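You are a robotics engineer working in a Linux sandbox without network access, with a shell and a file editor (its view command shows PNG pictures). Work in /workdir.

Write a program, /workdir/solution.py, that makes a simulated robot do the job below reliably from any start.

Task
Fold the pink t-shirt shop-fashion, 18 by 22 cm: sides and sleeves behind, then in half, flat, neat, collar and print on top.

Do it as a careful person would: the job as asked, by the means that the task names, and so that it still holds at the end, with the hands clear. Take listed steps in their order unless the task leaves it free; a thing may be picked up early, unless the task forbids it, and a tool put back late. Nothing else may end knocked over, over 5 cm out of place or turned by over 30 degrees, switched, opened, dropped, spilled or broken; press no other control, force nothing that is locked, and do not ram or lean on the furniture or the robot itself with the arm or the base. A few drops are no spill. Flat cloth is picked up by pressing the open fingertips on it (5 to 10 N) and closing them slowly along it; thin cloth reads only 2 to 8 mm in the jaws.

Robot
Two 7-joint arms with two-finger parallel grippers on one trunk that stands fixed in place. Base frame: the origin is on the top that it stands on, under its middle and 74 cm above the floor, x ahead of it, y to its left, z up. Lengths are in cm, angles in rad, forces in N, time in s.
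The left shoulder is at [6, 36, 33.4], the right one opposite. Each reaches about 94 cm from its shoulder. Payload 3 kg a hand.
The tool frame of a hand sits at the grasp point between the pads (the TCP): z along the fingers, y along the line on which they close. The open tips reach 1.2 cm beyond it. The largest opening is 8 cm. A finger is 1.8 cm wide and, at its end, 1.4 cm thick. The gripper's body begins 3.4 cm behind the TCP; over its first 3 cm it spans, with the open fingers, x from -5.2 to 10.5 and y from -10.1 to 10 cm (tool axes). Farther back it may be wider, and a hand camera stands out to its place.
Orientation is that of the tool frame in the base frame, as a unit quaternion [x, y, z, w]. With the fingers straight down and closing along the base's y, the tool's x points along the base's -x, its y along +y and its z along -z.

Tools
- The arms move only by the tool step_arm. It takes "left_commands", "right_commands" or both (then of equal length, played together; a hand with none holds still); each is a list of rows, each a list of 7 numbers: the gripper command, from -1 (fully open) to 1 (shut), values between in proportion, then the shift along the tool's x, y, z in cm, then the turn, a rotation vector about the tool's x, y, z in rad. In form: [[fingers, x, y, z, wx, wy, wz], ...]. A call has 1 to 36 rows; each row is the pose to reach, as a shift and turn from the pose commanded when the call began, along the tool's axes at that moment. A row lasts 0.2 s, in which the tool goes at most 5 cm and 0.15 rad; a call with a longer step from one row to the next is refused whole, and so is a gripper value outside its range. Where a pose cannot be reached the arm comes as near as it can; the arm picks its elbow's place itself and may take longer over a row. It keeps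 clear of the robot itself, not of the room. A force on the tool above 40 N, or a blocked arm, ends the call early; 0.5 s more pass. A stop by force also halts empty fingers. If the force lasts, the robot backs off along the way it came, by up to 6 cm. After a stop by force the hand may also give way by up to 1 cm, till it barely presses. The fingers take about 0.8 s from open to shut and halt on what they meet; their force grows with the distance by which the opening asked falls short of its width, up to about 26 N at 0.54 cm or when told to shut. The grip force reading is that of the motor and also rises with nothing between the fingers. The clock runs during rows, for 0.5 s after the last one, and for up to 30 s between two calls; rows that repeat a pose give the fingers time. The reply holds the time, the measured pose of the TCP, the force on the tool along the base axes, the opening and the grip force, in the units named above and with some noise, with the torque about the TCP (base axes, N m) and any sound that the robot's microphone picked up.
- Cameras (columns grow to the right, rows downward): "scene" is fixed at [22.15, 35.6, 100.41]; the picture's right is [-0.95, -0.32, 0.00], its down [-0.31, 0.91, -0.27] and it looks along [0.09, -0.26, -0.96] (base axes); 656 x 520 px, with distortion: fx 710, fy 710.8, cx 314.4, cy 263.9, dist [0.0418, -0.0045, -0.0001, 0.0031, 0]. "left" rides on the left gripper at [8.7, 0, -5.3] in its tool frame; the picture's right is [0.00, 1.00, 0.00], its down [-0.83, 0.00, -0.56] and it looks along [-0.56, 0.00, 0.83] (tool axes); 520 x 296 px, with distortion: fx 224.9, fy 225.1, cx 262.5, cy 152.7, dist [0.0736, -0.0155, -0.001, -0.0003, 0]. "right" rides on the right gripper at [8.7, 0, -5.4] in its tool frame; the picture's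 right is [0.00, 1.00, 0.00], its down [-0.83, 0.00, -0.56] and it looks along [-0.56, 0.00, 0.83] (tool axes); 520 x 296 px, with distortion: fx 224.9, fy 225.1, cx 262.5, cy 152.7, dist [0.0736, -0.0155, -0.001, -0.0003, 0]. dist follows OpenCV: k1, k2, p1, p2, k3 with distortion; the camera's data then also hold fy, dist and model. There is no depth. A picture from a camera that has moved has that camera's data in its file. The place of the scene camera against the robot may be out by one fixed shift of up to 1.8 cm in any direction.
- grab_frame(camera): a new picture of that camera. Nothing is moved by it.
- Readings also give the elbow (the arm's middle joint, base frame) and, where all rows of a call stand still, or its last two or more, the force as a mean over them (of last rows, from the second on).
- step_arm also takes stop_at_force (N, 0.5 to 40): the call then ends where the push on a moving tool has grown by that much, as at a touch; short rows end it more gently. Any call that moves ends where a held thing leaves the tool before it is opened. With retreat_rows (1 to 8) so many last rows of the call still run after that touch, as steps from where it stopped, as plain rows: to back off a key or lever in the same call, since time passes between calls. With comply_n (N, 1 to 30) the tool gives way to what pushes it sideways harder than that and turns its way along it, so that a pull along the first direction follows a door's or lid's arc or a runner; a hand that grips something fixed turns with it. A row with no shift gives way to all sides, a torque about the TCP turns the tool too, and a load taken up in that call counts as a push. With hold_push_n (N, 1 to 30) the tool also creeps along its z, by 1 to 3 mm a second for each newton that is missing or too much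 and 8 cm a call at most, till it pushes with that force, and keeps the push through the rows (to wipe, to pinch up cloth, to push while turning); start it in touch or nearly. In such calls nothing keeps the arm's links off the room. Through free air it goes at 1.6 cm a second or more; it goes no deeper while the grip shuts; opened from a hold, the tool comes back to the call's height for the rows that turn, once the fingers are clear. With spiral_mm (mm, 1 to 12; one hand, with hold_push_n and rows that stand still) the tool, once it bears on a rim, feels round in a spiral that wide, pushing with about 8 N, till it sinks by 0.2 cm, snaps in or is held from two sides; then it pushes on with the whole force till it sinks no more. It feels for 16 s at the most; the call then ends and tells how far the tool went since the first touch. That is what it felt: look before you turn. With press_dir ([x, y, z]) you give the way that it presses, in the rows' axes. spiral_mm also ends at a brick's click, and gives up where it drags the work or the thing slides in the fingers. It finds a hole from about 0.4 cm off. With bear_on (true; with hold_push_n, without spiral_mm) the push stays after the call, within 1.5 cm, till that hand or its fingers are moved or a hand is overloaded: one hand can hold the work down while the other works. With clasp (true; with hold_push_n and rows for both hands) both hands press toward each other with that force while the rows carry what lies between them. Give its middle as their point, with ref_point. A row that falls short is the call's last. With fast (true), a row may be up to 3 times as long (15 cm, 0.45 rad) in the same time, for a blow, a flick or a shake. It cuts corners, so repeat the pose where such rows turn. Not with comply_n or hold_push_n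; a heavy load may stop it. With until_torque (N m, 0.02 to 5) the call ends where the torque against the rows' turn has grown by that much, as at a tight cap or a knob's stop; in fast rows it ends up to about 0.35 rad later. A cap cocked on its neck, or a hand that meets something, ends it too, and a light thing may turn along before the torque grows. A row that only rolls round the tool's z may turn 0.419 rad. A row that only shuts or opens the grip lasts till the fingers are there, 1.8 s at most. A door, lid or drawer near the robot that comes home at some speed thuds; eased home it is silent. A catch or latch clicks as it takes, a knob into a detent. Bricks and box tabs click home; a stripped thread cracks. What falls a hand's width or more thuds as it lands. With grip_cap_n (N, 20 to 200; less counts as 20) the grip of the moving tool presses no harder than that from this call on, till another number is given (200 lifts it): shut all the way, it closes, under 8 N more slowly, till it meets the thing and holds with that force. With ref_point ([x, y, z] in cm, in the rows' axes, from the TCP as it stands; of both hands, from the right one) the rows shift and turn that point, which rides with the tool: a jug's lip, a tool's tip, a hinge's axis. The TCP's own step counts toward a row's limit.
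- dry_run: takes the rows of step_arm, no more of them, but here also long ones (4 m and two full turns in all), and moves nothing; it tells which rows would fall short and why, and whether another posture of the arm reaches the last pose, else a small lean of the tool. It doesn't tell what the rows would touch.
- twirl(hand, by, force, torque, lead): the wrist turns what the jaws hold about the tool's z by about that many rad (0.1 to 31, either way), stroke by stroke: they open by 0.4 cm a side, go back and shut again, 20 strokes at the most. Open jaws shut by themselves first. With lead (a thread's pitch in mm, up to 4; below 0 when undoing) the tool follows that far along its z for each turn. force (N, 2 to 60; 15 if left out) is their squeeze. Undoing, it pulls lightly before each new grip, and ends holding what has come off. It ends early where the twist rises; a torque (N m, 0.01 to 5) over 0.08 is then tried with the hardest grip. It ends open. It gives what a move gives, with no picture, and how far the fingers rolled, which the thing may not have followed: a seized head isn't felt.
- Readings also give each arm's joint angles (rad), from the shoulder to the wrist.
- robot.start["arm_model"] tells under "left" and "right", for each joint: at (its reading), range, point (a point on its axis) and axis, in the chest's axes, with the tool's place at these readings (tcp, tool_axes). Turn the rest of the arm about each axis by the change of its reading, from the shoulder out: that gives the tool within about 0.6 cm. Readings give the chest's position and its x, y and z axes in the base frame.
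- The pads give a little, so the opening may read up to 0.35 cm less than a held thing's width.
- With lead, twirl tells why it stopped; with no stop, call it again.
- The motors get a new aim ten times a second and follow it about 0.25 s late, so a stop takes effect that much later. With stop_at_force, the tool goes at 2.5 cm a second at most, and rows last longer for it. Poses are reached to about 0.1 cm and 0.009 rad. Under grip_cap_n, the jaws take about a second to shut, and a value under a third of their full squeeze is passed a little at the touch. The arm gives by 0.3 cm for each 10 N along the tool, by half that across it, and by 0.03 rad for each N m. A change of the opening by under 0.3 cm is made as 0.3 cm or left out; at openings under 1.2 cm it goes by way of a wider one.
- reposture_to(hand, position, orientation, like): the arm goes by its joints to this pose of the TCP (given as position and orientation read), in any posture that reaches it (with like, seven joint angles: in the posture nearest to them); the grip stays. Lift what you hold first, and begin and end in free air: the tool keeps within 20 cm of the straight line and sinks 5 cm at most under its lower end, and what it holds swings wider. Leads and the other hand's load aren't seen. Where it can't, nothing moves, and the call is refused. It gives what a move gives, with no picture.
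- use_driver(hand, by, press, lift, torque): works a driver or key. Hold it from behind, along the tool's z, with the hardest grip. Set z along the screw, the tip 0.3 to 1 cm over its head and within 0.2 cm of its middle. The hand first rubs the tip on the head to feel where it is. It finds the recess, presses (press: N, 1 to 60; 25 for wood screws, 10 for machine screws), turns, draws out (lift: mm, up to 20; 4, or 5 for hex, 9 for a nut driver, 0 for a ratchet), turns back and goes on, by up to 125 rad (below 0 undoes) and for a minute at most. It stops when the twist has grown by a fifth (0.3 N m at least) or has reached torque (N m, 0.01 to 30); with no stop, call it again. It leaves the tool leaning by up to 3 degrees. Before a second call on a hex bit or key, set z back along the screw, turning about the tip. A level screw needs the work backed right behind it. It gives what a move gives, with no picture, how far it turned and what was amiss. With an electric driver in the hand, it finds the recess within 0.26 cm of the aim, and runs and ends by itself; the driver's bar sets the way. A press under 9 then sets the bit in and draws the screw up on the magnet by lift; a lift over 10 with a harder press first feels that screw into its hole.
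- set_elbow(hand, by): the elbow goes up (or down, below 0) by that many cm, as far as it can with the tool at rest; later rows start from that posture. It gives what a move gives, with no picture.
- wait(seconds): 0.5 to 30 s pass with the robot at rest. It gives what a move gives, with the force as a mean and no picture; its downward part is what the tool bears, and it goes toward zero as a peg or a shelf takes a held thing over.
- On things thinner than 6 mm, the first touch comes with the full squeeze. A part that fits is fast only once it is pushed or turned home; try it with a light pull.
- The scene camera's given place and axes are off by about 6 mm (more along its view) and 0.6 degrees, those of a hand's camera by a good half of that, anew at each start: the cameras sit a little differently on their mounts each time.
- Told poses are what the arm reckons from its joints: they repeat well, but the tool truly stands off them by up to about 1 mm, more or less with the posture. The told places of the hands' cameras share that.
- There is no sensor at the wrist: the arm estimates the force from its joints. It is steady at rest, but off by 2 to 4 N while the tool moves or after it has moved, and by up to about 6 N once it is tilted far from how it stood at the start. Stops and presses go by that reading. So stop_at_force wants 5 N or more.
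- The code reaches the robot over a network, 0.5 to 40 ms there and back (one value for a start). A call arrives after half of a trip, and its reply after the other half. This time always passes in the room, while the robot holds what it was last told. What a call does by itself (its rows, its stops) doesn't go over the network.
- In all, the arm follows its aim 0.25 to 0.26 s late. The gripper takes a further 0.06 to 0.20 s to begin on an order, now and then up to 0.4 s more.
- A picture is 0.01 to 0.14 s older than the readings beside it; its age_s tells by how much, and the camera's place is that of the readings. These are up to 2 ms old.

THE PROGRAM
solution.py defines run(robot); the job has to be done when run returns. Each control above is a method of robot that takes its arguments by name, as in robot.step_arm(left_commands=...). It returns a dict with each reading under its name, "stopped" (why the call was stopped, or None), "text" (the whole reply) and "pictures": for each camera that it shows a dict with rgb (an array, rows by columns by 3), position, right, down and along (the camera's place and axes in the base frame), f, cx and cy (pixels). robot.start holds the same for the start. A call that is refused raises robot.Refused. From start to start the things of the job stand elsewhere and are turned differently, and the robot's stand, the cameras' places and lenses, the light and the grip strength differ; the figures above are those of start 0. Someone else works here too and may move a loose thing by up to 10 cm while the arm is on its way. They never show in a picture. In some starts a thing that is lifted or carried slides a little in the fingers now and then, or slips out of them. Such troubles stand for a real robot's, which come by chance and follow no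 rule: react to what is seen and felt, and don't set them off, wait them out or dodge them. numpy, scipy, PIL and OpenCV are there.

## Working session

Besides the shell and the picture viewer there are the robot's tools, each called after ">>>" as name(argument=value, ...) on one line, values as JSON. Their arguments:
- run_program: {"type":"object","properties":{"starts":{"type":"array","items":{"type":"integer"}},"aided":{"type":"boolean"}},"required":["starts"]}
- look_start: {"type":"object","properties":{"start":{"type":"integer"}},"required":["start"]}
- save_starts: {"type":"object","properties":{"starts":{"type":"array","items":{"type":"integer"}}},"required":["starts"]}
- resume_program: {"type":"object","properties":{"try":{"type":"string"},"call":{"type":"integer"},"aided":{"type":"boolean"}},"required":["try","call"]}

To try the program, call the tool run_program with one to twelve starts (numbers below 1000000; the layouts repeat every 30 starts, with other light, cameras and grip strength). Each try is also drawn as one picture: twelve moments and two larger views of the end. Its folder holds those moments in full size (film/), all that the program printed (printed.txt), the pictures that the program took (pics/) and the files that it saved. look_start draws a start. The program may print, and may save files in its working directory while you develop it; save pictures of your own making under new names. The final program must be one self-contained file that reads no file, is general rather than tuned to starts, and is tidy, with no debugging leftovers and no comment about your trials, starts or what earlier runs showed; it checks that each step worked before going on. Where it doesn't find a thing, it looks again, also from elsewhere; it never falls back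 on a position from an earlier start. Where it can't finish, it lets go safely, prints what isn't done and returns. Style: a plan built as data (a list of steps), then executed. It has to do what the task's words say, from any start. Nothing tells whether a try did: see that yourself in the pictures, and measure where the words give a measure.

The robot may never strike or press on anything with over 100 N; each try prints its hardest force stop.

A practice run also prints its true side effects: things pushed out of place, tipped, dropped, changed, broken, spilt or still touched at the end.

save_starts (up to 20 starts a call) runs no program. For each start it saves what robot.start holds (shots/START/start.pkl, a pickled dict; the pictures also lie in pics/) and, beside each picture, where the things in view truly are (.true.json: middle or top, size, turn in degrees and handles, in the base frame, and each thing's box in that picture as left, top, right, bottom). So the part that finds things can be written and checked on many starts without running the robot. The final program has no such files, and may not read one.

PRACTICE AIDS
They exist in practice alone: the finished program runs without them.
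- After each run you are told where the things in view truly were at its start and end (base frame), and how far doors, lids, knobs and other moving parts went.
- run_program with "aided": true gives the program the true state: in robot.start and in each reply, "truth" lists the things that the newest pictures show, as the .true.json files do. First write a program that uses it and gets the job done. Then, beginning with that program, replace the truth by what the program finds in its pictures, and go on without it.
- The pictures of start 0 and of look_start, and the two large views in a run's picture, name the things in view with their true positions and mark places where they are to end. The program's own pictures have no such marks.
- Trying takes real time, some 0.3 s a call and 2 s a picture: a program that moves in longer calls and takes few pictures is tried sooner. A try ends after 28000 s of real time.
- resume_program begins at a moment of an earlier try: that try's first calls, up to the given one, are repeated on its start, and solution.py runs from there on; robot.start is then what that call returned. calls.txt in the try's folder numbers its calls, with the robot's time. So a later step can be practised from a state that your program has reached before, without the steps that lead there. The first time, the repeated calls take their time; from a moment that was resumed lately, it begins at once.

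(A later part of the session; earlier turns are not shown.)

```bash
cd /workdir; cat dev/src/z_dev.py dev/src/zz_exp.py; cat dev/zt.py dev/lg.sh dev/tops.py dev/mont.py dev/t2.py
```

```text
# ======== development hooks
import pickle, time, traceback
LOG = open('log.txt', 'a', buffering=1); T0 = time.time(); N = [0, 0]; TRUTH = [None]
def log(*a): print(*a, file=LOG)
def r1(x): return np.round(np.array(x, float), 1).tolist()
_move = Rig.move
def move(self, *legs, **o):
    import sys
    f = sys._getframe(1); name = f.f_code.co_name if f.f_code.co_name != 'reach' else f.f_back.f_code.co_name
    try: _move(self, *legs, **o)
    finally:
        l = self.reading
        log(f"[{name}] t={l['time_s']} real={time.time()-T0:.0f} {str(l['stopped'])[:90] if l['stopped'] else ''} {'REACH' if 'out of reach' in l['text'] else ''}",
            *[f"| {h[0]} {r1(self.pose(h)[:6])} F{l[h+'_force']} o{l[h+'_opening']} g{l[h+'_grasp_force']} q{r1(l[h+'_joint angles'])}" for h in HANDS])
        if 'out of reach' in l['text']: log('   ', *[x[:260] for x in l['text'].split('\n') if 'out of reach' in x])
Rig.move = move
LASTPIC = {}
def picture(self, hand):
    import sys
    r = self.robot.grab_frame(camera=hand); p = {**r['pictures'][hand], 'open': self.jaws[hand] == OPEN}; LASTPIC[hand] = p
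    t = ([t for t in r.get('truth', []) if 'shirt' in t['name']] + [None])[0]; TRUTH[0] = t or TRUTH[0]
    f = sys._getframe(1); f = f.f_back if f.f_code.co_name.startswith('<') else f
    pickle.dump({hand: p, 'truth': t}, open(f'snap_{N[0]:03d}_{f.f_code.co_name}.pkl', 'wb')); N[0] += 1
    return p
Rig.picture = picture
def overlay(view, pics, fit=None, pts=()):
    acc, ws = 0, 1e-6
    for p in pics:
        rgb, shown = from_above(p, .5); w = (shown * np.exp(-np.sum((GRID - p['position'][:2]) ** 2, -1) / 12 ** 2) * 1e4 + shown * 1e-3)[..., None]
        acc = acc + w * rgb; ws = ws + w
    im = np.ascontiguousarray((acc / ws).astype(np.uint8))
    px = lambda p: tuple(np.round((np.array(p[:2]) - ORIGIN) * PER_CM).astype(int)[::-1].tolist())
    for x in range(10, 80, 10):
        for y in range(-60, 70, 10): cv2.circle(im, px((x, y)), 1, (0, 0, 255), -1)
    if fit:
        for p in fit.place(fit.own[::2]): im[tuple(np.clip(px(p)[::-1], 0, np.array(im.shape[:2]) - 1))] = (0, 255, 0)
    for p in pts: cv2.circle(im, px(p), 2, (0, 255, 255), 1)
    return np.ascontiguousarray(im[::-1, ::-1])
def note(F, name, fit=None):
    t = TRUTH[0]
    log('LOOK', name, 'area', round(F.view.area), 'print', round(F.view.print_area(), 1), 'wall', F.wall, fit and round(float(fit.error), 2),
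        t and (t['own_corners'], t['neck'], t['lies_open'], t['top_z']))
    im = overlay(F.view, LASTPIC.values(), fit, t['own_corners'] + [t['neck']] if t else ())
    cv2.putText(im, f"{name} {fit.error if fit else 0:.2f} A{F.view.area:.0f} z{t and t['top_z']}", (130, 14), 0, .45, (255, 255, 255), 1)
    cv2.imwrite(f'top_{N[1]:02d}_{name}.png', im[:, :, ::-1]); N[1] += 1
_lc = Folder.lowest_corner
def lowest_corner(self, hand):
    c = _lc(self, hand); log('corner', c is not None and r1(c), TRUTH[0] and TRUTH[0]['own_corners']); return c
Folder.lowest_corner = lowest_corner
_sh = View.shift_to
def shift_to(self, later, p):
    s = _sh(self, later, p); log('shift', r1(p), s); return s
View.shift_to = shift_to
IDS = {(39, 56, 34, 56, 5, 35): 0, (46, 48, 36, 55, 9, 30): 1, (37, 45, 31, 55, 10, 36): 2, (45, 50, 34, 48, 0, 35): 3, (38, 48, 31, 56, 6, 34): 4, (42, 53, 36, 48, 3, 26): 5, (42, 54, 29, 54, 1, 27): 6, (40, 55, 34, 56, 10, 30): 7, (37, 46, 29, 54, 6, 29): 8, (46, 49, 32, 52, 0, 36): 9, (45, 52, 33, 55, 8, 36): 10, (44, 52, 36, 56, 5, 32): 11, (40, 56, 30, 53, 9, 26): 12, (43, 54, 35, 55, 2, 29): 13, (40, 44, 27, 61, 10, 27): 14, (41, 53, 29, 56, 7, 35): 15, (46, 49, 31, 55, 4, 33): 16, (40, 54, 29, 61, 10, 27): 17, (39, 53, 28, 59, 7, 26): 18, (34, 45, 32, 53, 9, 35): 19, (46, 49, 33, 54, 7, 33): 20, (38, 49, 31, 56, 5, 32): 21, (41, 48, 30, 54, 11, 27): 22, (45, 53, 35, 56, 7, 32): 23, (40, 53, 33, 55, 5, 27): 24, (32, 50, 32, 55, 8, 28): 25, (35, 42, 31, 48, 2, 26): 26, (44, 47, 36, 48, 3, 29): 27, (35, 42, 32, 65, 5, 29): 28, (46, 49, 32, 57, 1, 27): 29, (41, 43, 36, 56, 7, 33): 30, (43, 54, 30, 56, 9, 35): 31, (42, 48, 34, 56, 5, 34): 32, (39, 54, 28, 56, 6, 35): 33, (46, 52, 35, 58, 9, 33): 34, (38, 55, 25, 54, 5, 35): 35, (39, 49, 28, 49, 0, 34): 36, (44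, 48, 36, 62, 8, 30): 37, (44, 51, 34, 49, 1, 31): 38, (41, 51, 36, 54, 1, 35): 39}
def start_id(robot):
    p = np.r_[robot.start['left_position'], robot.start['right_position']]
    return IDS[min(IDS, key=lambda k: np.linalg.norm(p - k))]
_ch = Folder.check_hold
def check_hold(self, *hands):
    import sys
    name = sys._getframe(1).f_code.co_name
    if name in ('lay_face_down', 'fold_side', 'fold_in_half', 'pinch'):
        for h in hands:
            r = self.rig.robot.grab_frame(camera=h); cv2.imwrite(f"hold_{self.rig.reading['time_s']:05.1f}_{name}_{h}.jpg", r['pictures'][h]['rgb'][:, :, ::-1])
    _ch(self, *hands)
Folder.check_hold = check_hold
_can = Rig.can
def can(self, *legs):
    ok = _can(self, *legs); log('can', ok, *[(h[0], r1(legs[-1][h][:5])) for h in legs[-1]]); return ok
Rig.can = can
def run(robot):
    try: experiment(robot)
    except Exception as e: log('CRASH', traceback.format_exc()); print('CRASH', repr(e)[:80])


def experiment(robot):
    F = Folder(robot); n = start_id(robot); last = None; sides = []
    P.update(shoulder=(9., 12., 15.)[n % 3], inset=(.7, 1.8)[n % 2]); log('PARAMS', n, P)
    while True:
        try:
            F.look(); V = F.view; late = F.rig.reading['time_s'] > 140
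            if sides:
                note(F, last)
                if late: break
                if len(sides) == 1: last = 'side2'; sides.append(-1); F.fold_side(whole, -1, 9)
                elif len(sides) == 2: last = 'half'; sides.append(0); F.fold_in_half(whole.place((0, 22)), whole.way((0, 1)))
                else: break
                continue
            whole, yoke, hem = V.fit(WHOLE), V.fit(*YOKES), V.fit(HEM_END)
            log('FITS', [round(float(f.error), 2) for f in (whole, yoke, hem)]); note(F, last or 'start', whole if whole.error < 3 else yoke)
            if late: break
            if whole.error < 1.5 and V.print_area() < 5: last = 'side1'; sides.append(1); F.fold_side(whole, 1, 9)
            elif V.area > 600 and hem.error < .9 and last != 'hem': last = 'hem'; F.lay_by_hem(hem)
            elif V.area > 600 and yoke.error < 1.15: last = 'shoulders'; F.lay_by_shoulders(yoke)
            elif V.area > 1100 and whole.error < 3: last = 'shoulders'; F.lay_by_shoulders(whole)
            elif F.rig.reading['time_s'] < 100: last = 'spread'; F.spread()
            else: break
        except Trouble as e:
            log('TROUBLE', e); last = 'trouble'
            try: F.let_go()
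            except Trouble as e: log('TROUBLE2', e)
            if F.rig.reading['time_s'] > 150: break
    print(last, F.rig.reading['time_s'])
exec(open('/workdir/dev/load.py').read())
# zt.py cols res run start:look ...   high-res merged top views
cols,res,run=int(sys.argv[1]),float(sys.argv[2]),sys.argv[3]; ims=[]
x0,x1,y0,y1=map(float,os.environ.get('BOX','10,64,-30,30').split(','))
G=np.stack(np.meshgrid(x1-np.arange(int((x1-x0)*res))/res,y1-np.arange(int((y1-y0)*res))/res,indexing='ij'),-1)
for a in sys.argv[4:]:
    s,k=a.split(':'); fs=sorted(glob.glob(f'../runs/{run}_start{s}/snap_*_look.pkl')); k=int(k); k%=len(fs)//2; fs=fs[2*k:2*k+2]; acc=0; ws=1e-9
    for f in fs:
        d=pk(f); t=d.pop('truth'); (h,p),=d.items()
        uv=pixels_of(p,np.dstack([G,0*G[...,0]+.5])).astype(np.float32); rgb=cv2.remap(p['rgb'],uv[...,0],uv[...,1],cv2.INTER_LANCZOS4).astype(float)
        rgb*=170/np.percentile(rgb[...,1],75)
        w=np.exp(-np.sum((G-p['position'][:2])**2,-1)/9**2)[...,None]*1e9+1e-6; acc=acc+w*rgb; ws=ws+w
    im=np.clip(acc/ws,0,255).astype(np.uint8).copy(); px=lambda p:(int((y1-p[1])*res),int((x1-p[0])*res))
    for x in range(0,80,5):
        for y in range(-60,61,5): cv2.circle(im,px((x,y)),1+(x%10==0 and y%10==0),(0,0,255),-1)
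        if x%10==0: cv2.putText(im,str(x),px((x,y1)),0,.4,(0,0,0),1)
    for y in range(-60,61,10): cv2.putText(im,str(y),px((x0+.5,y+.7)),0,.4,(0,0,0),1)
    if t:
        for p in t['own_corners']+[t['neck']]: cv2.circle(im,px(p),3,(0,255,255),1)
    cv2.putText(im,a,(30,18),0,.6,(255,0,0),2); ims.append(im)
sheet(ims,cols)
sed -E 's/ real=[0-9]+//; s/ F\[[^]]*\]//g; s/ q\[[^]]*\]//g; s/the readings.*one//; s/, /,/g; s/approached as far as the arm can//; s/\(1 is at the shoulder\)//g' "$@"
import sys,glob,cv2,numpy as np
# tops.py run cols scale [pattern] [starts]
run,cols,sc=sys.argv[1],int(sys.argv[2]),float(sys.argv[3]); pat=sys.argv[4] if len(sys.argv)>4 else '*'; st=sys.argv[5:]
ims=[]
for d in sorted(glob.glob(f'/workdir/runs/{run}_start*'),key=lambda d:int(d.split('start')[-1])):
    s=d.split('start')[-1]
    if st and s not in st: continue
    for f in sorted(glob.glob(d+f'/top_{pat}.png')):
        if 'top_00' in f and pat=='*': continue
        o=cv2.imread(f); im=np.vstack([o[:18,120:410],o[64:,130:420]]); im=cv2.resize(im,None,fx=sc,fy=sc,interpolation=cv2.INTER_CUBIC)
        cv2.putText(im,s+':'+f.split('top_')[-1][:2],(3,im.shape[0]-5),0,.5,(0,0,255),2); ims.append(im)
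while len(ims)%cols: ims.append(0*ims[0])
cv2.imwrite('/workdir/dev/v.png',np.vstack([np.hstack(ims[i:i+cols]) for i in range(0,len(ims),cols)]))
import sys,cv2,numpy as np,glob
# mont.py scale cols files...
sc=float(sys.argv[1]); cols=int(sys.argv[2]); fs=sys.argv[3:]
ims=[cv2.resize(cv2.imread(f),None,fx=sc,fy=sc,interpolation=cv2.INTER_CUBIC if sc>1 else cv2.INTER_AREA) for f in fs]
for im,f in zip(ims,fs): cv2.putText(im,f.split('/')[-1][:-4],(5,18),0,.55,(0,0,255),1)
rows=[]
for i in range(0,len(ims),cols):
    r=ims[i:i+cols]; H=max(x.shape[0] for x in r)
    rows.append(np.hstack([np.pad(x,((0,H-x.shape[0]),(0,0),(0,0))) for x in r]))
W=max(r.shape[1] for r in rows)
cv2.imwrite('/workdir/dev/v.png',np.vstack([np.pad(r,((0,0),(0,W-r.shape[1]),(0,0))) for r in rows]))
exec(open('/workdir/dev/fake.py').read())
G={}; exec(open('/workdir/solution.py').read(),G)
pk=lambda f:{k:v for k,v in pickle.load(open(f,'rb')).items()}
import re
for st in (1,3,4,7,9,10):
    R=Fake(st,check=False); d=f'../runs/009_start{st}/'; fs=sorted(glob.glob(d+'snap_*_look.pkl')); c={**pk(fs[2]),**pk(fs[3])}
    R.grab_frame=lambda camera:{'pictures':c,'time_s':0}
    R.dry_run=lambda **k:{'text':'ok'}; R.reposture_to=lambda **k:R.r
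    G['View'].shift_to=lambda *a:np.zeros(2)
    F=G['Folder'](R); F.look(); y=F.view.fit(*G['YOKES']); print(st,y.error)
    F.lay_by_shoulders(y); F.look(); F.fold_side(y,1,9); F.look(); F.fold_in_half(F.view.middle,np.array([1.,0])); F.lift_heap()
```

```bash
cd /workdir; ls runs | tr '\n' ' '; ls runs/013_start2 | tr '\n' ' '; ls runs/013_start2/film; cat runs/013_start2/printed.txt | head -20; grep -h "^LOOK" runs/013_start2/log.txt; cat dev/load.py dev/fake.py
```

```text
002_start1 004_start0 005_start0 006_start0 007_start2 007_start3 007_start6 007_start9 008_start0 008_start1 008_start12 008_start14 008_start2 008_start27 008_start3 008_start4 008_start5 008_start6 008_start7 008_start8 009_start0 009_start1 009_start10 009_start11 009_start2 009_start3 009_start4 009_start5 009_start6 009_start7 009_start8 009_start9 010_start0 010_start1 010_start2 010_start30 010_start5 010_start7 011_start0 011_start1 011_start2 011_start30 011_start5 011_start7 012_start1 012_start10 012_start11 012_start12 012_start2 012_start3 012_start4 012_start5 012_start6 012_start7 012_start8 012_start9 013_start1 013_start10 013_start11 013_start12 013_start2 013_start3 013_start4 013_start5 013_start6 013_start7 013_start8 013_start9 calls.txt film film.png hold_017.4_pinch_left.jpg hold_127.1_pinch_left.jpg hold_127.1_pinch_right.jpg hold_131.4_lay_face_down_left.jpg hold_131.4_lay_face_down_right.jpg hold_135.3_lay_face_down_left.jpg hold_135.3_lay_face_down_right.jpg log.txt pics printed.txt snap_000_look.pkl snap_001_look.pkl snap_002_close_view.pkl snap_003_close_view.pkl snap_004_lowest_corner.pkl snap_005_lowest_corner.pkl snap_006_lowest_corner.pkl snap_007_lowest_corner.pkl snap_008_lowest_corner.pkl snap_009_lowest_corner.pkl snap_010_lowest_corner.pkl snap_011_lowest_corner.pkl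 snap_012_look.pkl snap_013_look.pkl snap_014_close_view.pkl snap_015_close_view.pkl snap_016_look.pkl snap_017_look.pkl snap_018_close_view.pkl snap_019_close_view.pkl snap_020_look.pkl snap_021_look.pkl snap_022_close_view.pkl snap_023_close_view.pkl snap_024_look.pkl snap_025_look.pkl solution.py top_00_start.png top_01_spread.png top_02_trouble.png top_03_trouble.png top_04_shoulders.png 00_0s.png
01_12s.png
02_23s.png
03_35s.png
04_47s.png
05_61s.png
06_67s.png
07_79s.png
08_95s.png
09_112s.png
10_131s.png
11_143s.png
shoulders 142.5
LOOK start area 318 print 0.0 wall 72.5 5.73 ([[33.6, 20.5, 0.3], [31.7, 26.4, 0.2], [38.9, 27.9, 0.1], [20.1, 23.7, 0.2]], [29.7, 31.1, 0.2], 0.22, 6.5)
LOOK spread area 1046 print 0.0 wall 72.5 0.39 ([[44.3, 4.5, 0.7], [25.8, 26.3, 1.8], [57.8, 12.3, 0.6], [28.9, -25.1, 2.0]], [49.0, -12.2, 0.2], 0.71, 3.6)
LOOK trouble area 1022 print 0.0 wall 72.5 0.34 ([[44.1, 4.6, 0.7], [25.7, 26.3, 1.7], [57.5, 12.6, 0.3], [28.2, -24.3, 2.0]], [48.4, -11.8, 0.2], 0.7, 3.5)
LOOK trouble area 975 print 0.0 wall 72.5 0.37 ([[44.1, 4.6, 0.7], [25.6, 26.3, 1.7], [57.2, 12.8, 0.3], [27.5, -23.8, 1.9]], [47.4, -11.1, 0.2], 0.67, 3.5)
LOOK shoulders area 1453 print 0.0 wall 72.5 0.62 ([[20.2, -14.2, 1.2], [20.7, 16.6, 1.0], [54.3, 23.9, 1.0], [53.7, -24.6, 0.5]], [62.7, -0.7, 0.2], 0.98, 2.0)
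import os,glob,pickle,time,sys; os.chdir('/workdir/dev')
for _f in sorted(glob.glob('src/[a-f]_*.py')): exec(open(_f).read())
def pk(f): return pickle.load(open(f,'rb'))
def sheet(ims,cols,name='v.png'):
    ims=list(ims)
    while len(ims)%cols: ims.append(0*ims[0])
    cv2.imwrite(name,np.vstack([np.hstack(ims[i:i+cols]) for i in range(0,len(ims),cols)])[:,:,::-1])
# kinematic dry run of solution.py with canned pictures: checks IK of every 3rd row
import sys,os,pickle,glob,numpy as np
os.chdir('/workdir/dev'); exec(open('kin.py').read())
class Fake:
    class Refused(Exception): pass
    def __init__(s,start=0,check=True):
        s.start=pickle.load(open(f'/workdir/shots/{start}/start.pkl','rb')); s.r={k:v for k,v in s.start.items() if k!='pictures'}; s.r['stopped']=None; s.r['text']=''
        s.q={h:np.array(s.r[h+'_joint angles']) for h in('left','right')}; s.check=check
    def step_arm(s,**k):
        r=dict(s.r)
        for h in('left','right'):
            if h+'_commands' not in k: continue
            rows=np.array(k[h+'_commands']); assert len(rows)<=36 and np.isfinite(rows).all()
            d=np.diff(np.vstack([np.zeros(7),rows]),axis=0); assert np.linalg.norm(d[:,1:4],axis=1).max()<5
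            Rs=Rot.from_rotvec(np.vstack([np.zeros(3),rows[:,4:]])); assert (Rs[:-1].inv()*Rs[1:]).magnitude().max()<.15
            p0=np.array(r[h+'_position']); R0=Rot.from_quat(r[h+'_orientation']).as_matrix()
            for i,row in enumerate(rows):
                p=p0+R0@row[1:4]; R=R0@Rot.from_rotvec(row[4:]).as_matrix()
                if s.check and (i%3==2 or i==len(rows)-1):
                    s.q[h],e=ik(h,p,R,s.q[h],.1)
                    if e>.5: print('  IK',round(r['time_s'],1),h,p.round(1),round(e,1),s.q[h].round(2))
            if 'stop_at_force' in k: p[2]=1.6
            r[h+'_position']=p.tolist(); r[h+'_orientation']=Rot.from_matrix(R).as_quat().tolist(); r[h+'_opening']=max((1-rows[-1,0])*4,.3)
        r['time_s']+=len(rows)*.2+.5; s.r=r; return r
```

```bash
cd /workdir/dev; python tops.py 013 6 1.0 '*' 2 5 8 11; cat ../shots/2/pics/000_scene.true.json | head -60
```

```text
{"time_s": 0.0, "things": [{"name": "pink t-shirt", "centre": [32.2, 25.9, 2.2], "corners": [[19.8, 22.6, 0.5], [31.8, 14.7, 1.5], [41.6, 24.4, 1.7], [31.2, 36.9, 1.1]], "top_z": 6.5, "own_corners": [[33.6, 20.5, 0.3], [31.7, 26.4, 0.2], [38.9, 27.9, 0.1], [20.1, 23.7, 0.2]], "lies_open": 0.22, "neck": [29.7, 31.1, 0.2], "box": [191, 273, 346, 424]}]}
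```

View /workdir/dev/v.png

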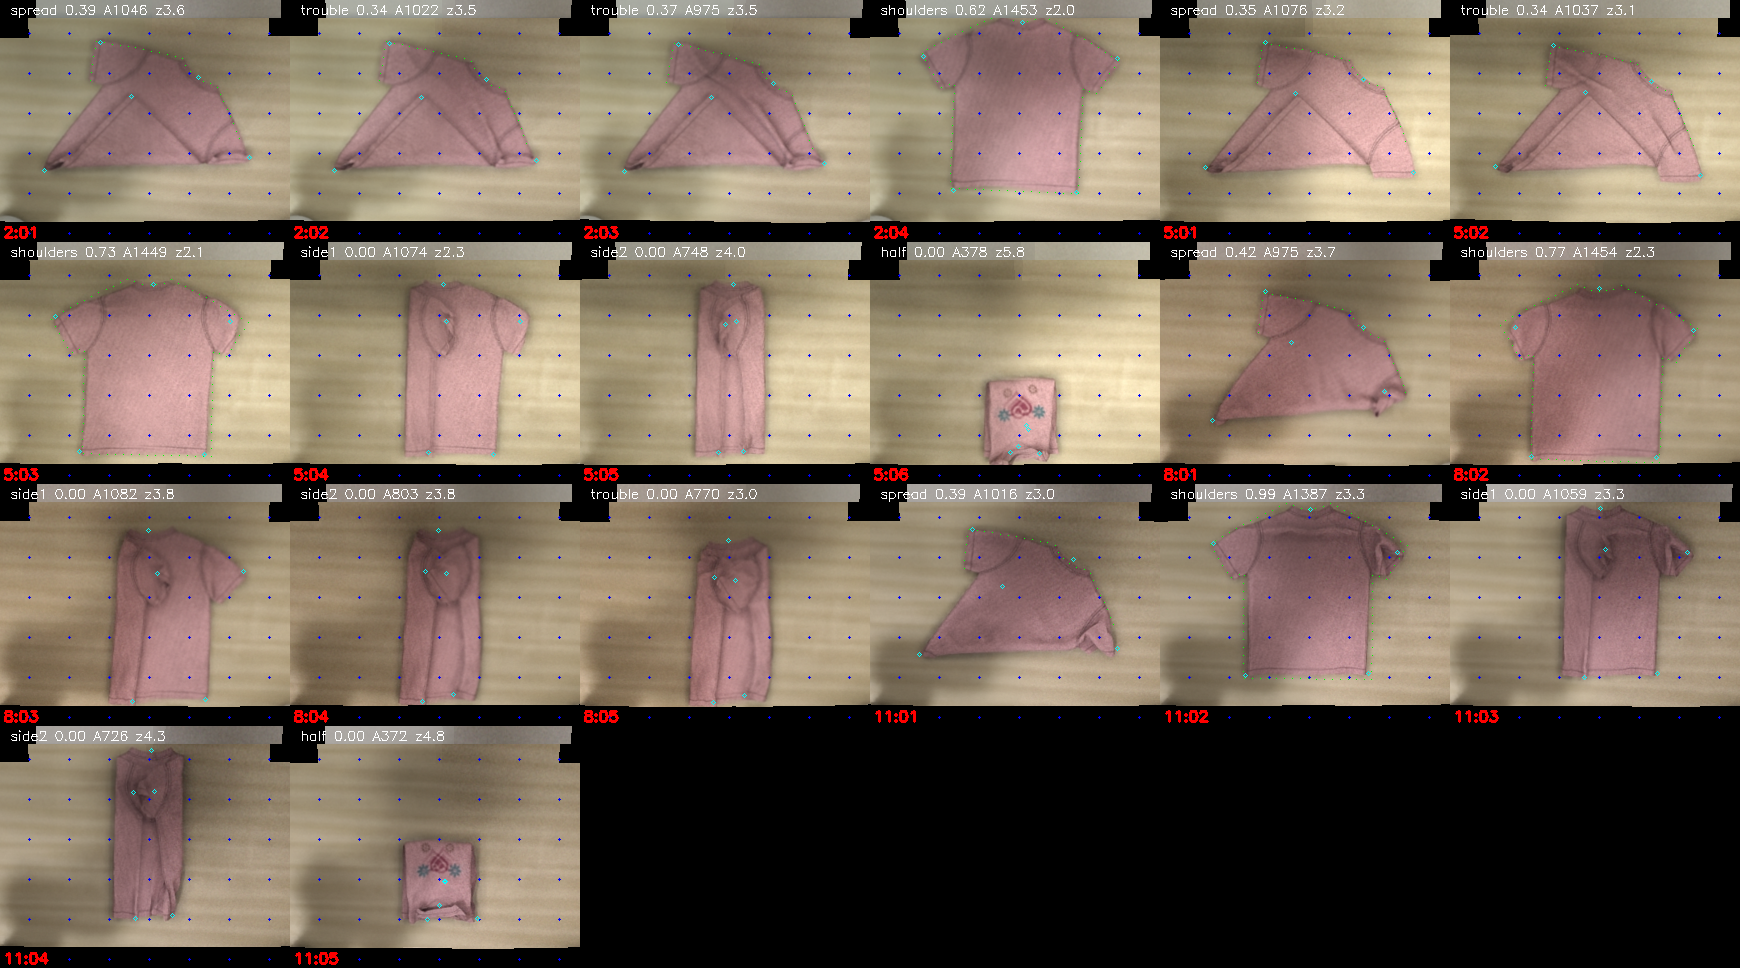

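```bash
cd /workdir; grep -H "^LOOK \(side\|half\)" runs/013_start*/log.txt | sed 's/runs.013_//; s/log.txt:LOOK//; s/, /,/g' | cut -c1-190; sh dev/lg.sh runs/013_start11/log.txt | tail -22 | cut -c1-200
```

```text
start1/ side1 area 1060 print 0.0 wall 66.75 None ([[16.2,-17.5,0.3],[16.1,3.5,1.5],[49.1,0.7,1.4],[46.9,-23.1,0.1]],[56.4,0.2,0.2],0.71,3.5)
start11/ side1 area 1059 print 0.0 wall 71.75 None ([[21.0,-14.5,0.2],[20.1,3.7,1.6],[52.1,-1.4,2.5],[51.3,-21.9,2.2]],[62.3,-0.3,0.2],0.72,3.3)
start11/ side2 area 726 print 0.0 wall 71.75 None ([[20.9,-5.7,2.1],[20.2,3.4,1.6],[52.1,-1.2,1.9],[51.8,4.0,3.3]],[62.3,-0.4,0.2],0.5,4.3)
start11/ half area 372 print 22.0 wall 71.75 None ([[20.2,-9.4,0.6],[19.9,3.0,1.2],[29.6,-1.3,1.7],[29.6,-1.4,0.5]],[23.6,-0.1,2.8],0.26,4.8)
start5/ side1 area 1074 print 0.0 wall 67.25 None ([[15.2,-13.6,1.1],[15.8,2.8,2.2],[48.6,-1.7,2.0],[48.6,-20.3,0.1]],[57.7,-1.1,0.2],0.71,2.3)
start5/ side2 area 748 print 0.0 wall 67.25 None ([[16.0,-3.5,2.6],[15.7,2.7,2.2],[48.5,-1.7,1.6],[47.7,1.0,2.8]],[57.8,-1.0,0.2],0.51,4.0)
start5/ half area 378 print 24.1 wall 67.25 None ([[15.4,-5.1,0.6],[15.7,2.2,1.5],[21.6,-2.2,1.1],[22.6,-1.8,0.4]],[17.2,0.2,3.1],0.25,5.8)
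start6/ side1 area 1097 print 0.0 wall 72.0 None ([[21.3,-13.4,1.2],[20.8,5.2,1.6],[53.1,1.5,2.6],[54.6,-22.3,0.8]],[62.7,0.1,0.2],0.72,3.4)
start6/ side2 area 777 print 0.0 wall 72.0 None ([[21.9,-1.7,1.8],[20.7,4.8,1.6],[53.0,0.9,2.1],[54.9,5.0,2.8]],[62.7,0.1,0.2],0.52,3.7)
start6/ half area 416 print 24.0 wall 72.0 None ([[21.6,-1.7,0.8],[20.8,5.7,1.2],[31.6,0.2,0.5],[27.5,3.2,0.5]],[17.9,2.6,0.8],0.28,4.6)
start8/ side1 area 1082 print 0.0 wall 66.5 None ([[14.5,-14.1,0.2],[14.1,4.3,1.7],[45.9,-2.0,2.9],[46.4,-23.4,0.7]],[56.8,0.2,0.2],0.72,3.8)
start8/ side2 area 803 print 0.0 wall 66.5 None ([[15.8,-3.6,2.3],[14.1,4.2,1.7],[46.1,-1.7,1.8],[46.6,3.6,2.1]],[56.8,0.2,0.2],0.54,3.8)
[approach] t=104.1   | l [21.6,-12.6,13.2,-0.5,0.0,0.0] o8.0 g0.0 | r [49.8,-21.1,13.2,-0.5,0.0,0.0] o7.95 g0.0
shift [49.8,-21.0] [0. 0.]
shift [21.7,-12.4] [ 0.25 -0.5 ]
[pinch] t=105.5   | l [22.1,-12.9,2.2,-0.5,-0.1,0.1] o3.75 g0.0 | r [49.8,-21.0,2.3,-0.3,-0.1,-0.0] o3.78 g0.1
[pinch] t=107.0   | l [22.0,-13.0,1.5,-0.3,-0.0,0.3] o3.76 g0.2 | r [49.8,-21.0,1.6,-0.3,-0.0,0.2] o3.79 g0.1
[pinch] t=109.2   | l [22.0,-11.2,1.5,-0.5,0.0,-0.1] o0.43 g6.8 | r [49.8,-19.2,1.5,-0.9,0.1,0.2] o0.2 g35.1
[fold_side] t=111.9   | l [22.1,-6.6,2.4,-0.5,-0.1,-0.0] o0.4 g5.4 | r [49.8,0.8,3.1,-0.7,0.1,0.0] o0.2 g34.9
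[release] t=115.1   | l [22.1,-3.1,20.4,-0.6,-0.1,-0.2] o3.0 g0.0 | r [49.8,4.3,21.1,-0.7,0.1,0.0] o2.98 g0.2
[look] t=118.2   | l [40.8,14.5,48.8,-0.2,-22.8,0.3] o8.0 g0.1 | r [41.0,-14.6,48.7,-0.1,-23.0,-0.1] o8.0 g0.1
LOOK side2 area 726 print 0.0 wall 71.75 None ([[20.9,-5.7,2.1],[20.2,3.4,1.6],[52.1,-1.2,1.9],[51.8,4.0,3.3]],[62.3,-0.4,0.2],0.5,4.3)
can True ('l',[59.6,7.1,2.2,-90.6,0.0]) ('r',[60.1,-6.9,2.2,89.4,0.0])
[approach] t=123.6   | l [59.5,7.1,13.2,-90.4,0.2,-0.2] o8.0 g0.0 | r [59.9,-6.7,13.1,89.7,0.0,0.0] o8.0 g0.0
shift [59.6,7.1] [0.25 0.  ]
shift [60.1,-6.9] [ 0.  -0.5]
[pinch] t=125.0   | l [59.8,7.1,2.2,-90.4,0.1,-0.2] o3.79 g0.1 | r [60.0,-7.4,2.2,89.6,-0.1,0.2] o3.84 g0.1
[pinch] t=127.2   | l [59.9,7.0,1.6,-90.5,-0.1,-0.2] o3.81 g0.9 | r [60.2,-7.3,1.6,89.4,0.2,0.5] o3.76 g0.2
[pinch] t=129.0   | l [58.2,7.1,1.7,-90.6,0.1,0.1] o0.61 g9.9 | r [58.3,-7.4,1.6,89.4,0.3,0.0] o0.73 g4.2
[fold_in_half] t=131.9   | l [34.2,7.5,14.6,-90.6,0.0,-0.2] o0.61 g9.9 | r [34.4,-7.0,14.7,89.4,-0.0,0.3] o0.24 g29.2
[fold_in_half] t=133.8   | l [24.0,7.5,4.2,-90.8,-0.2,-15.1] o0.61 g10.0 | r [24.3,-7.1,4.2,89.3,-0.3,15.1] o0.26 g29.5
[release] t=137.5   | l [26.6,7.4,21.2,-90.8,-0.0,-19.9] o3.01 g0.1 | r [26.3,-7.0,21.4,89.2,-0.1,17.6] o3.04 g0.0
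[look] t=141.8   | l [40.8,14.5,48.7,0.1,-23.0,0.2] o7.95 g0.0 | r [41.0,-14.4,48.7,0.2,-23.3,-0.3] o8.0 g0.0
LOOK half area 372 print 22.0 wall 71.75 None ([[20.2,-9.4,0.6],[19.9,3.0,1.2],[29.6,-1.3,1.7],[29.6,-1.4,0.5]],[23.6,-0.1,2.8],0.26,4.8)
```

```bash
cd /workdir/dev; ls ../runs/013_start11/hold_* | tail -8 | tr '\n' ' '; python mont.py 1.0 3 $(ls ../runs/013_start11/hold_* | tail -6)
```

```text
../runs/013_start11/hold_111.9_fold_side_left.jpg ../runs/013_start11/hold_111.9_fold_side_right.jpg ../runs/013_start11/hold_129.0_pinch_left.jpg ../runs/013_start11/hold_129.0_pinch_right.jpg ../runs/013_start11/hold_131.9_fold_in_half_left.jpg ../runs/013_start11/hold_131.9_fold_in_half_right.jpg ../runs/013_start11/hold_133.8_fold_in_half_left.jpg ../runs/013_start11/hold_133.8_fold_in_half_right.jpg 
```

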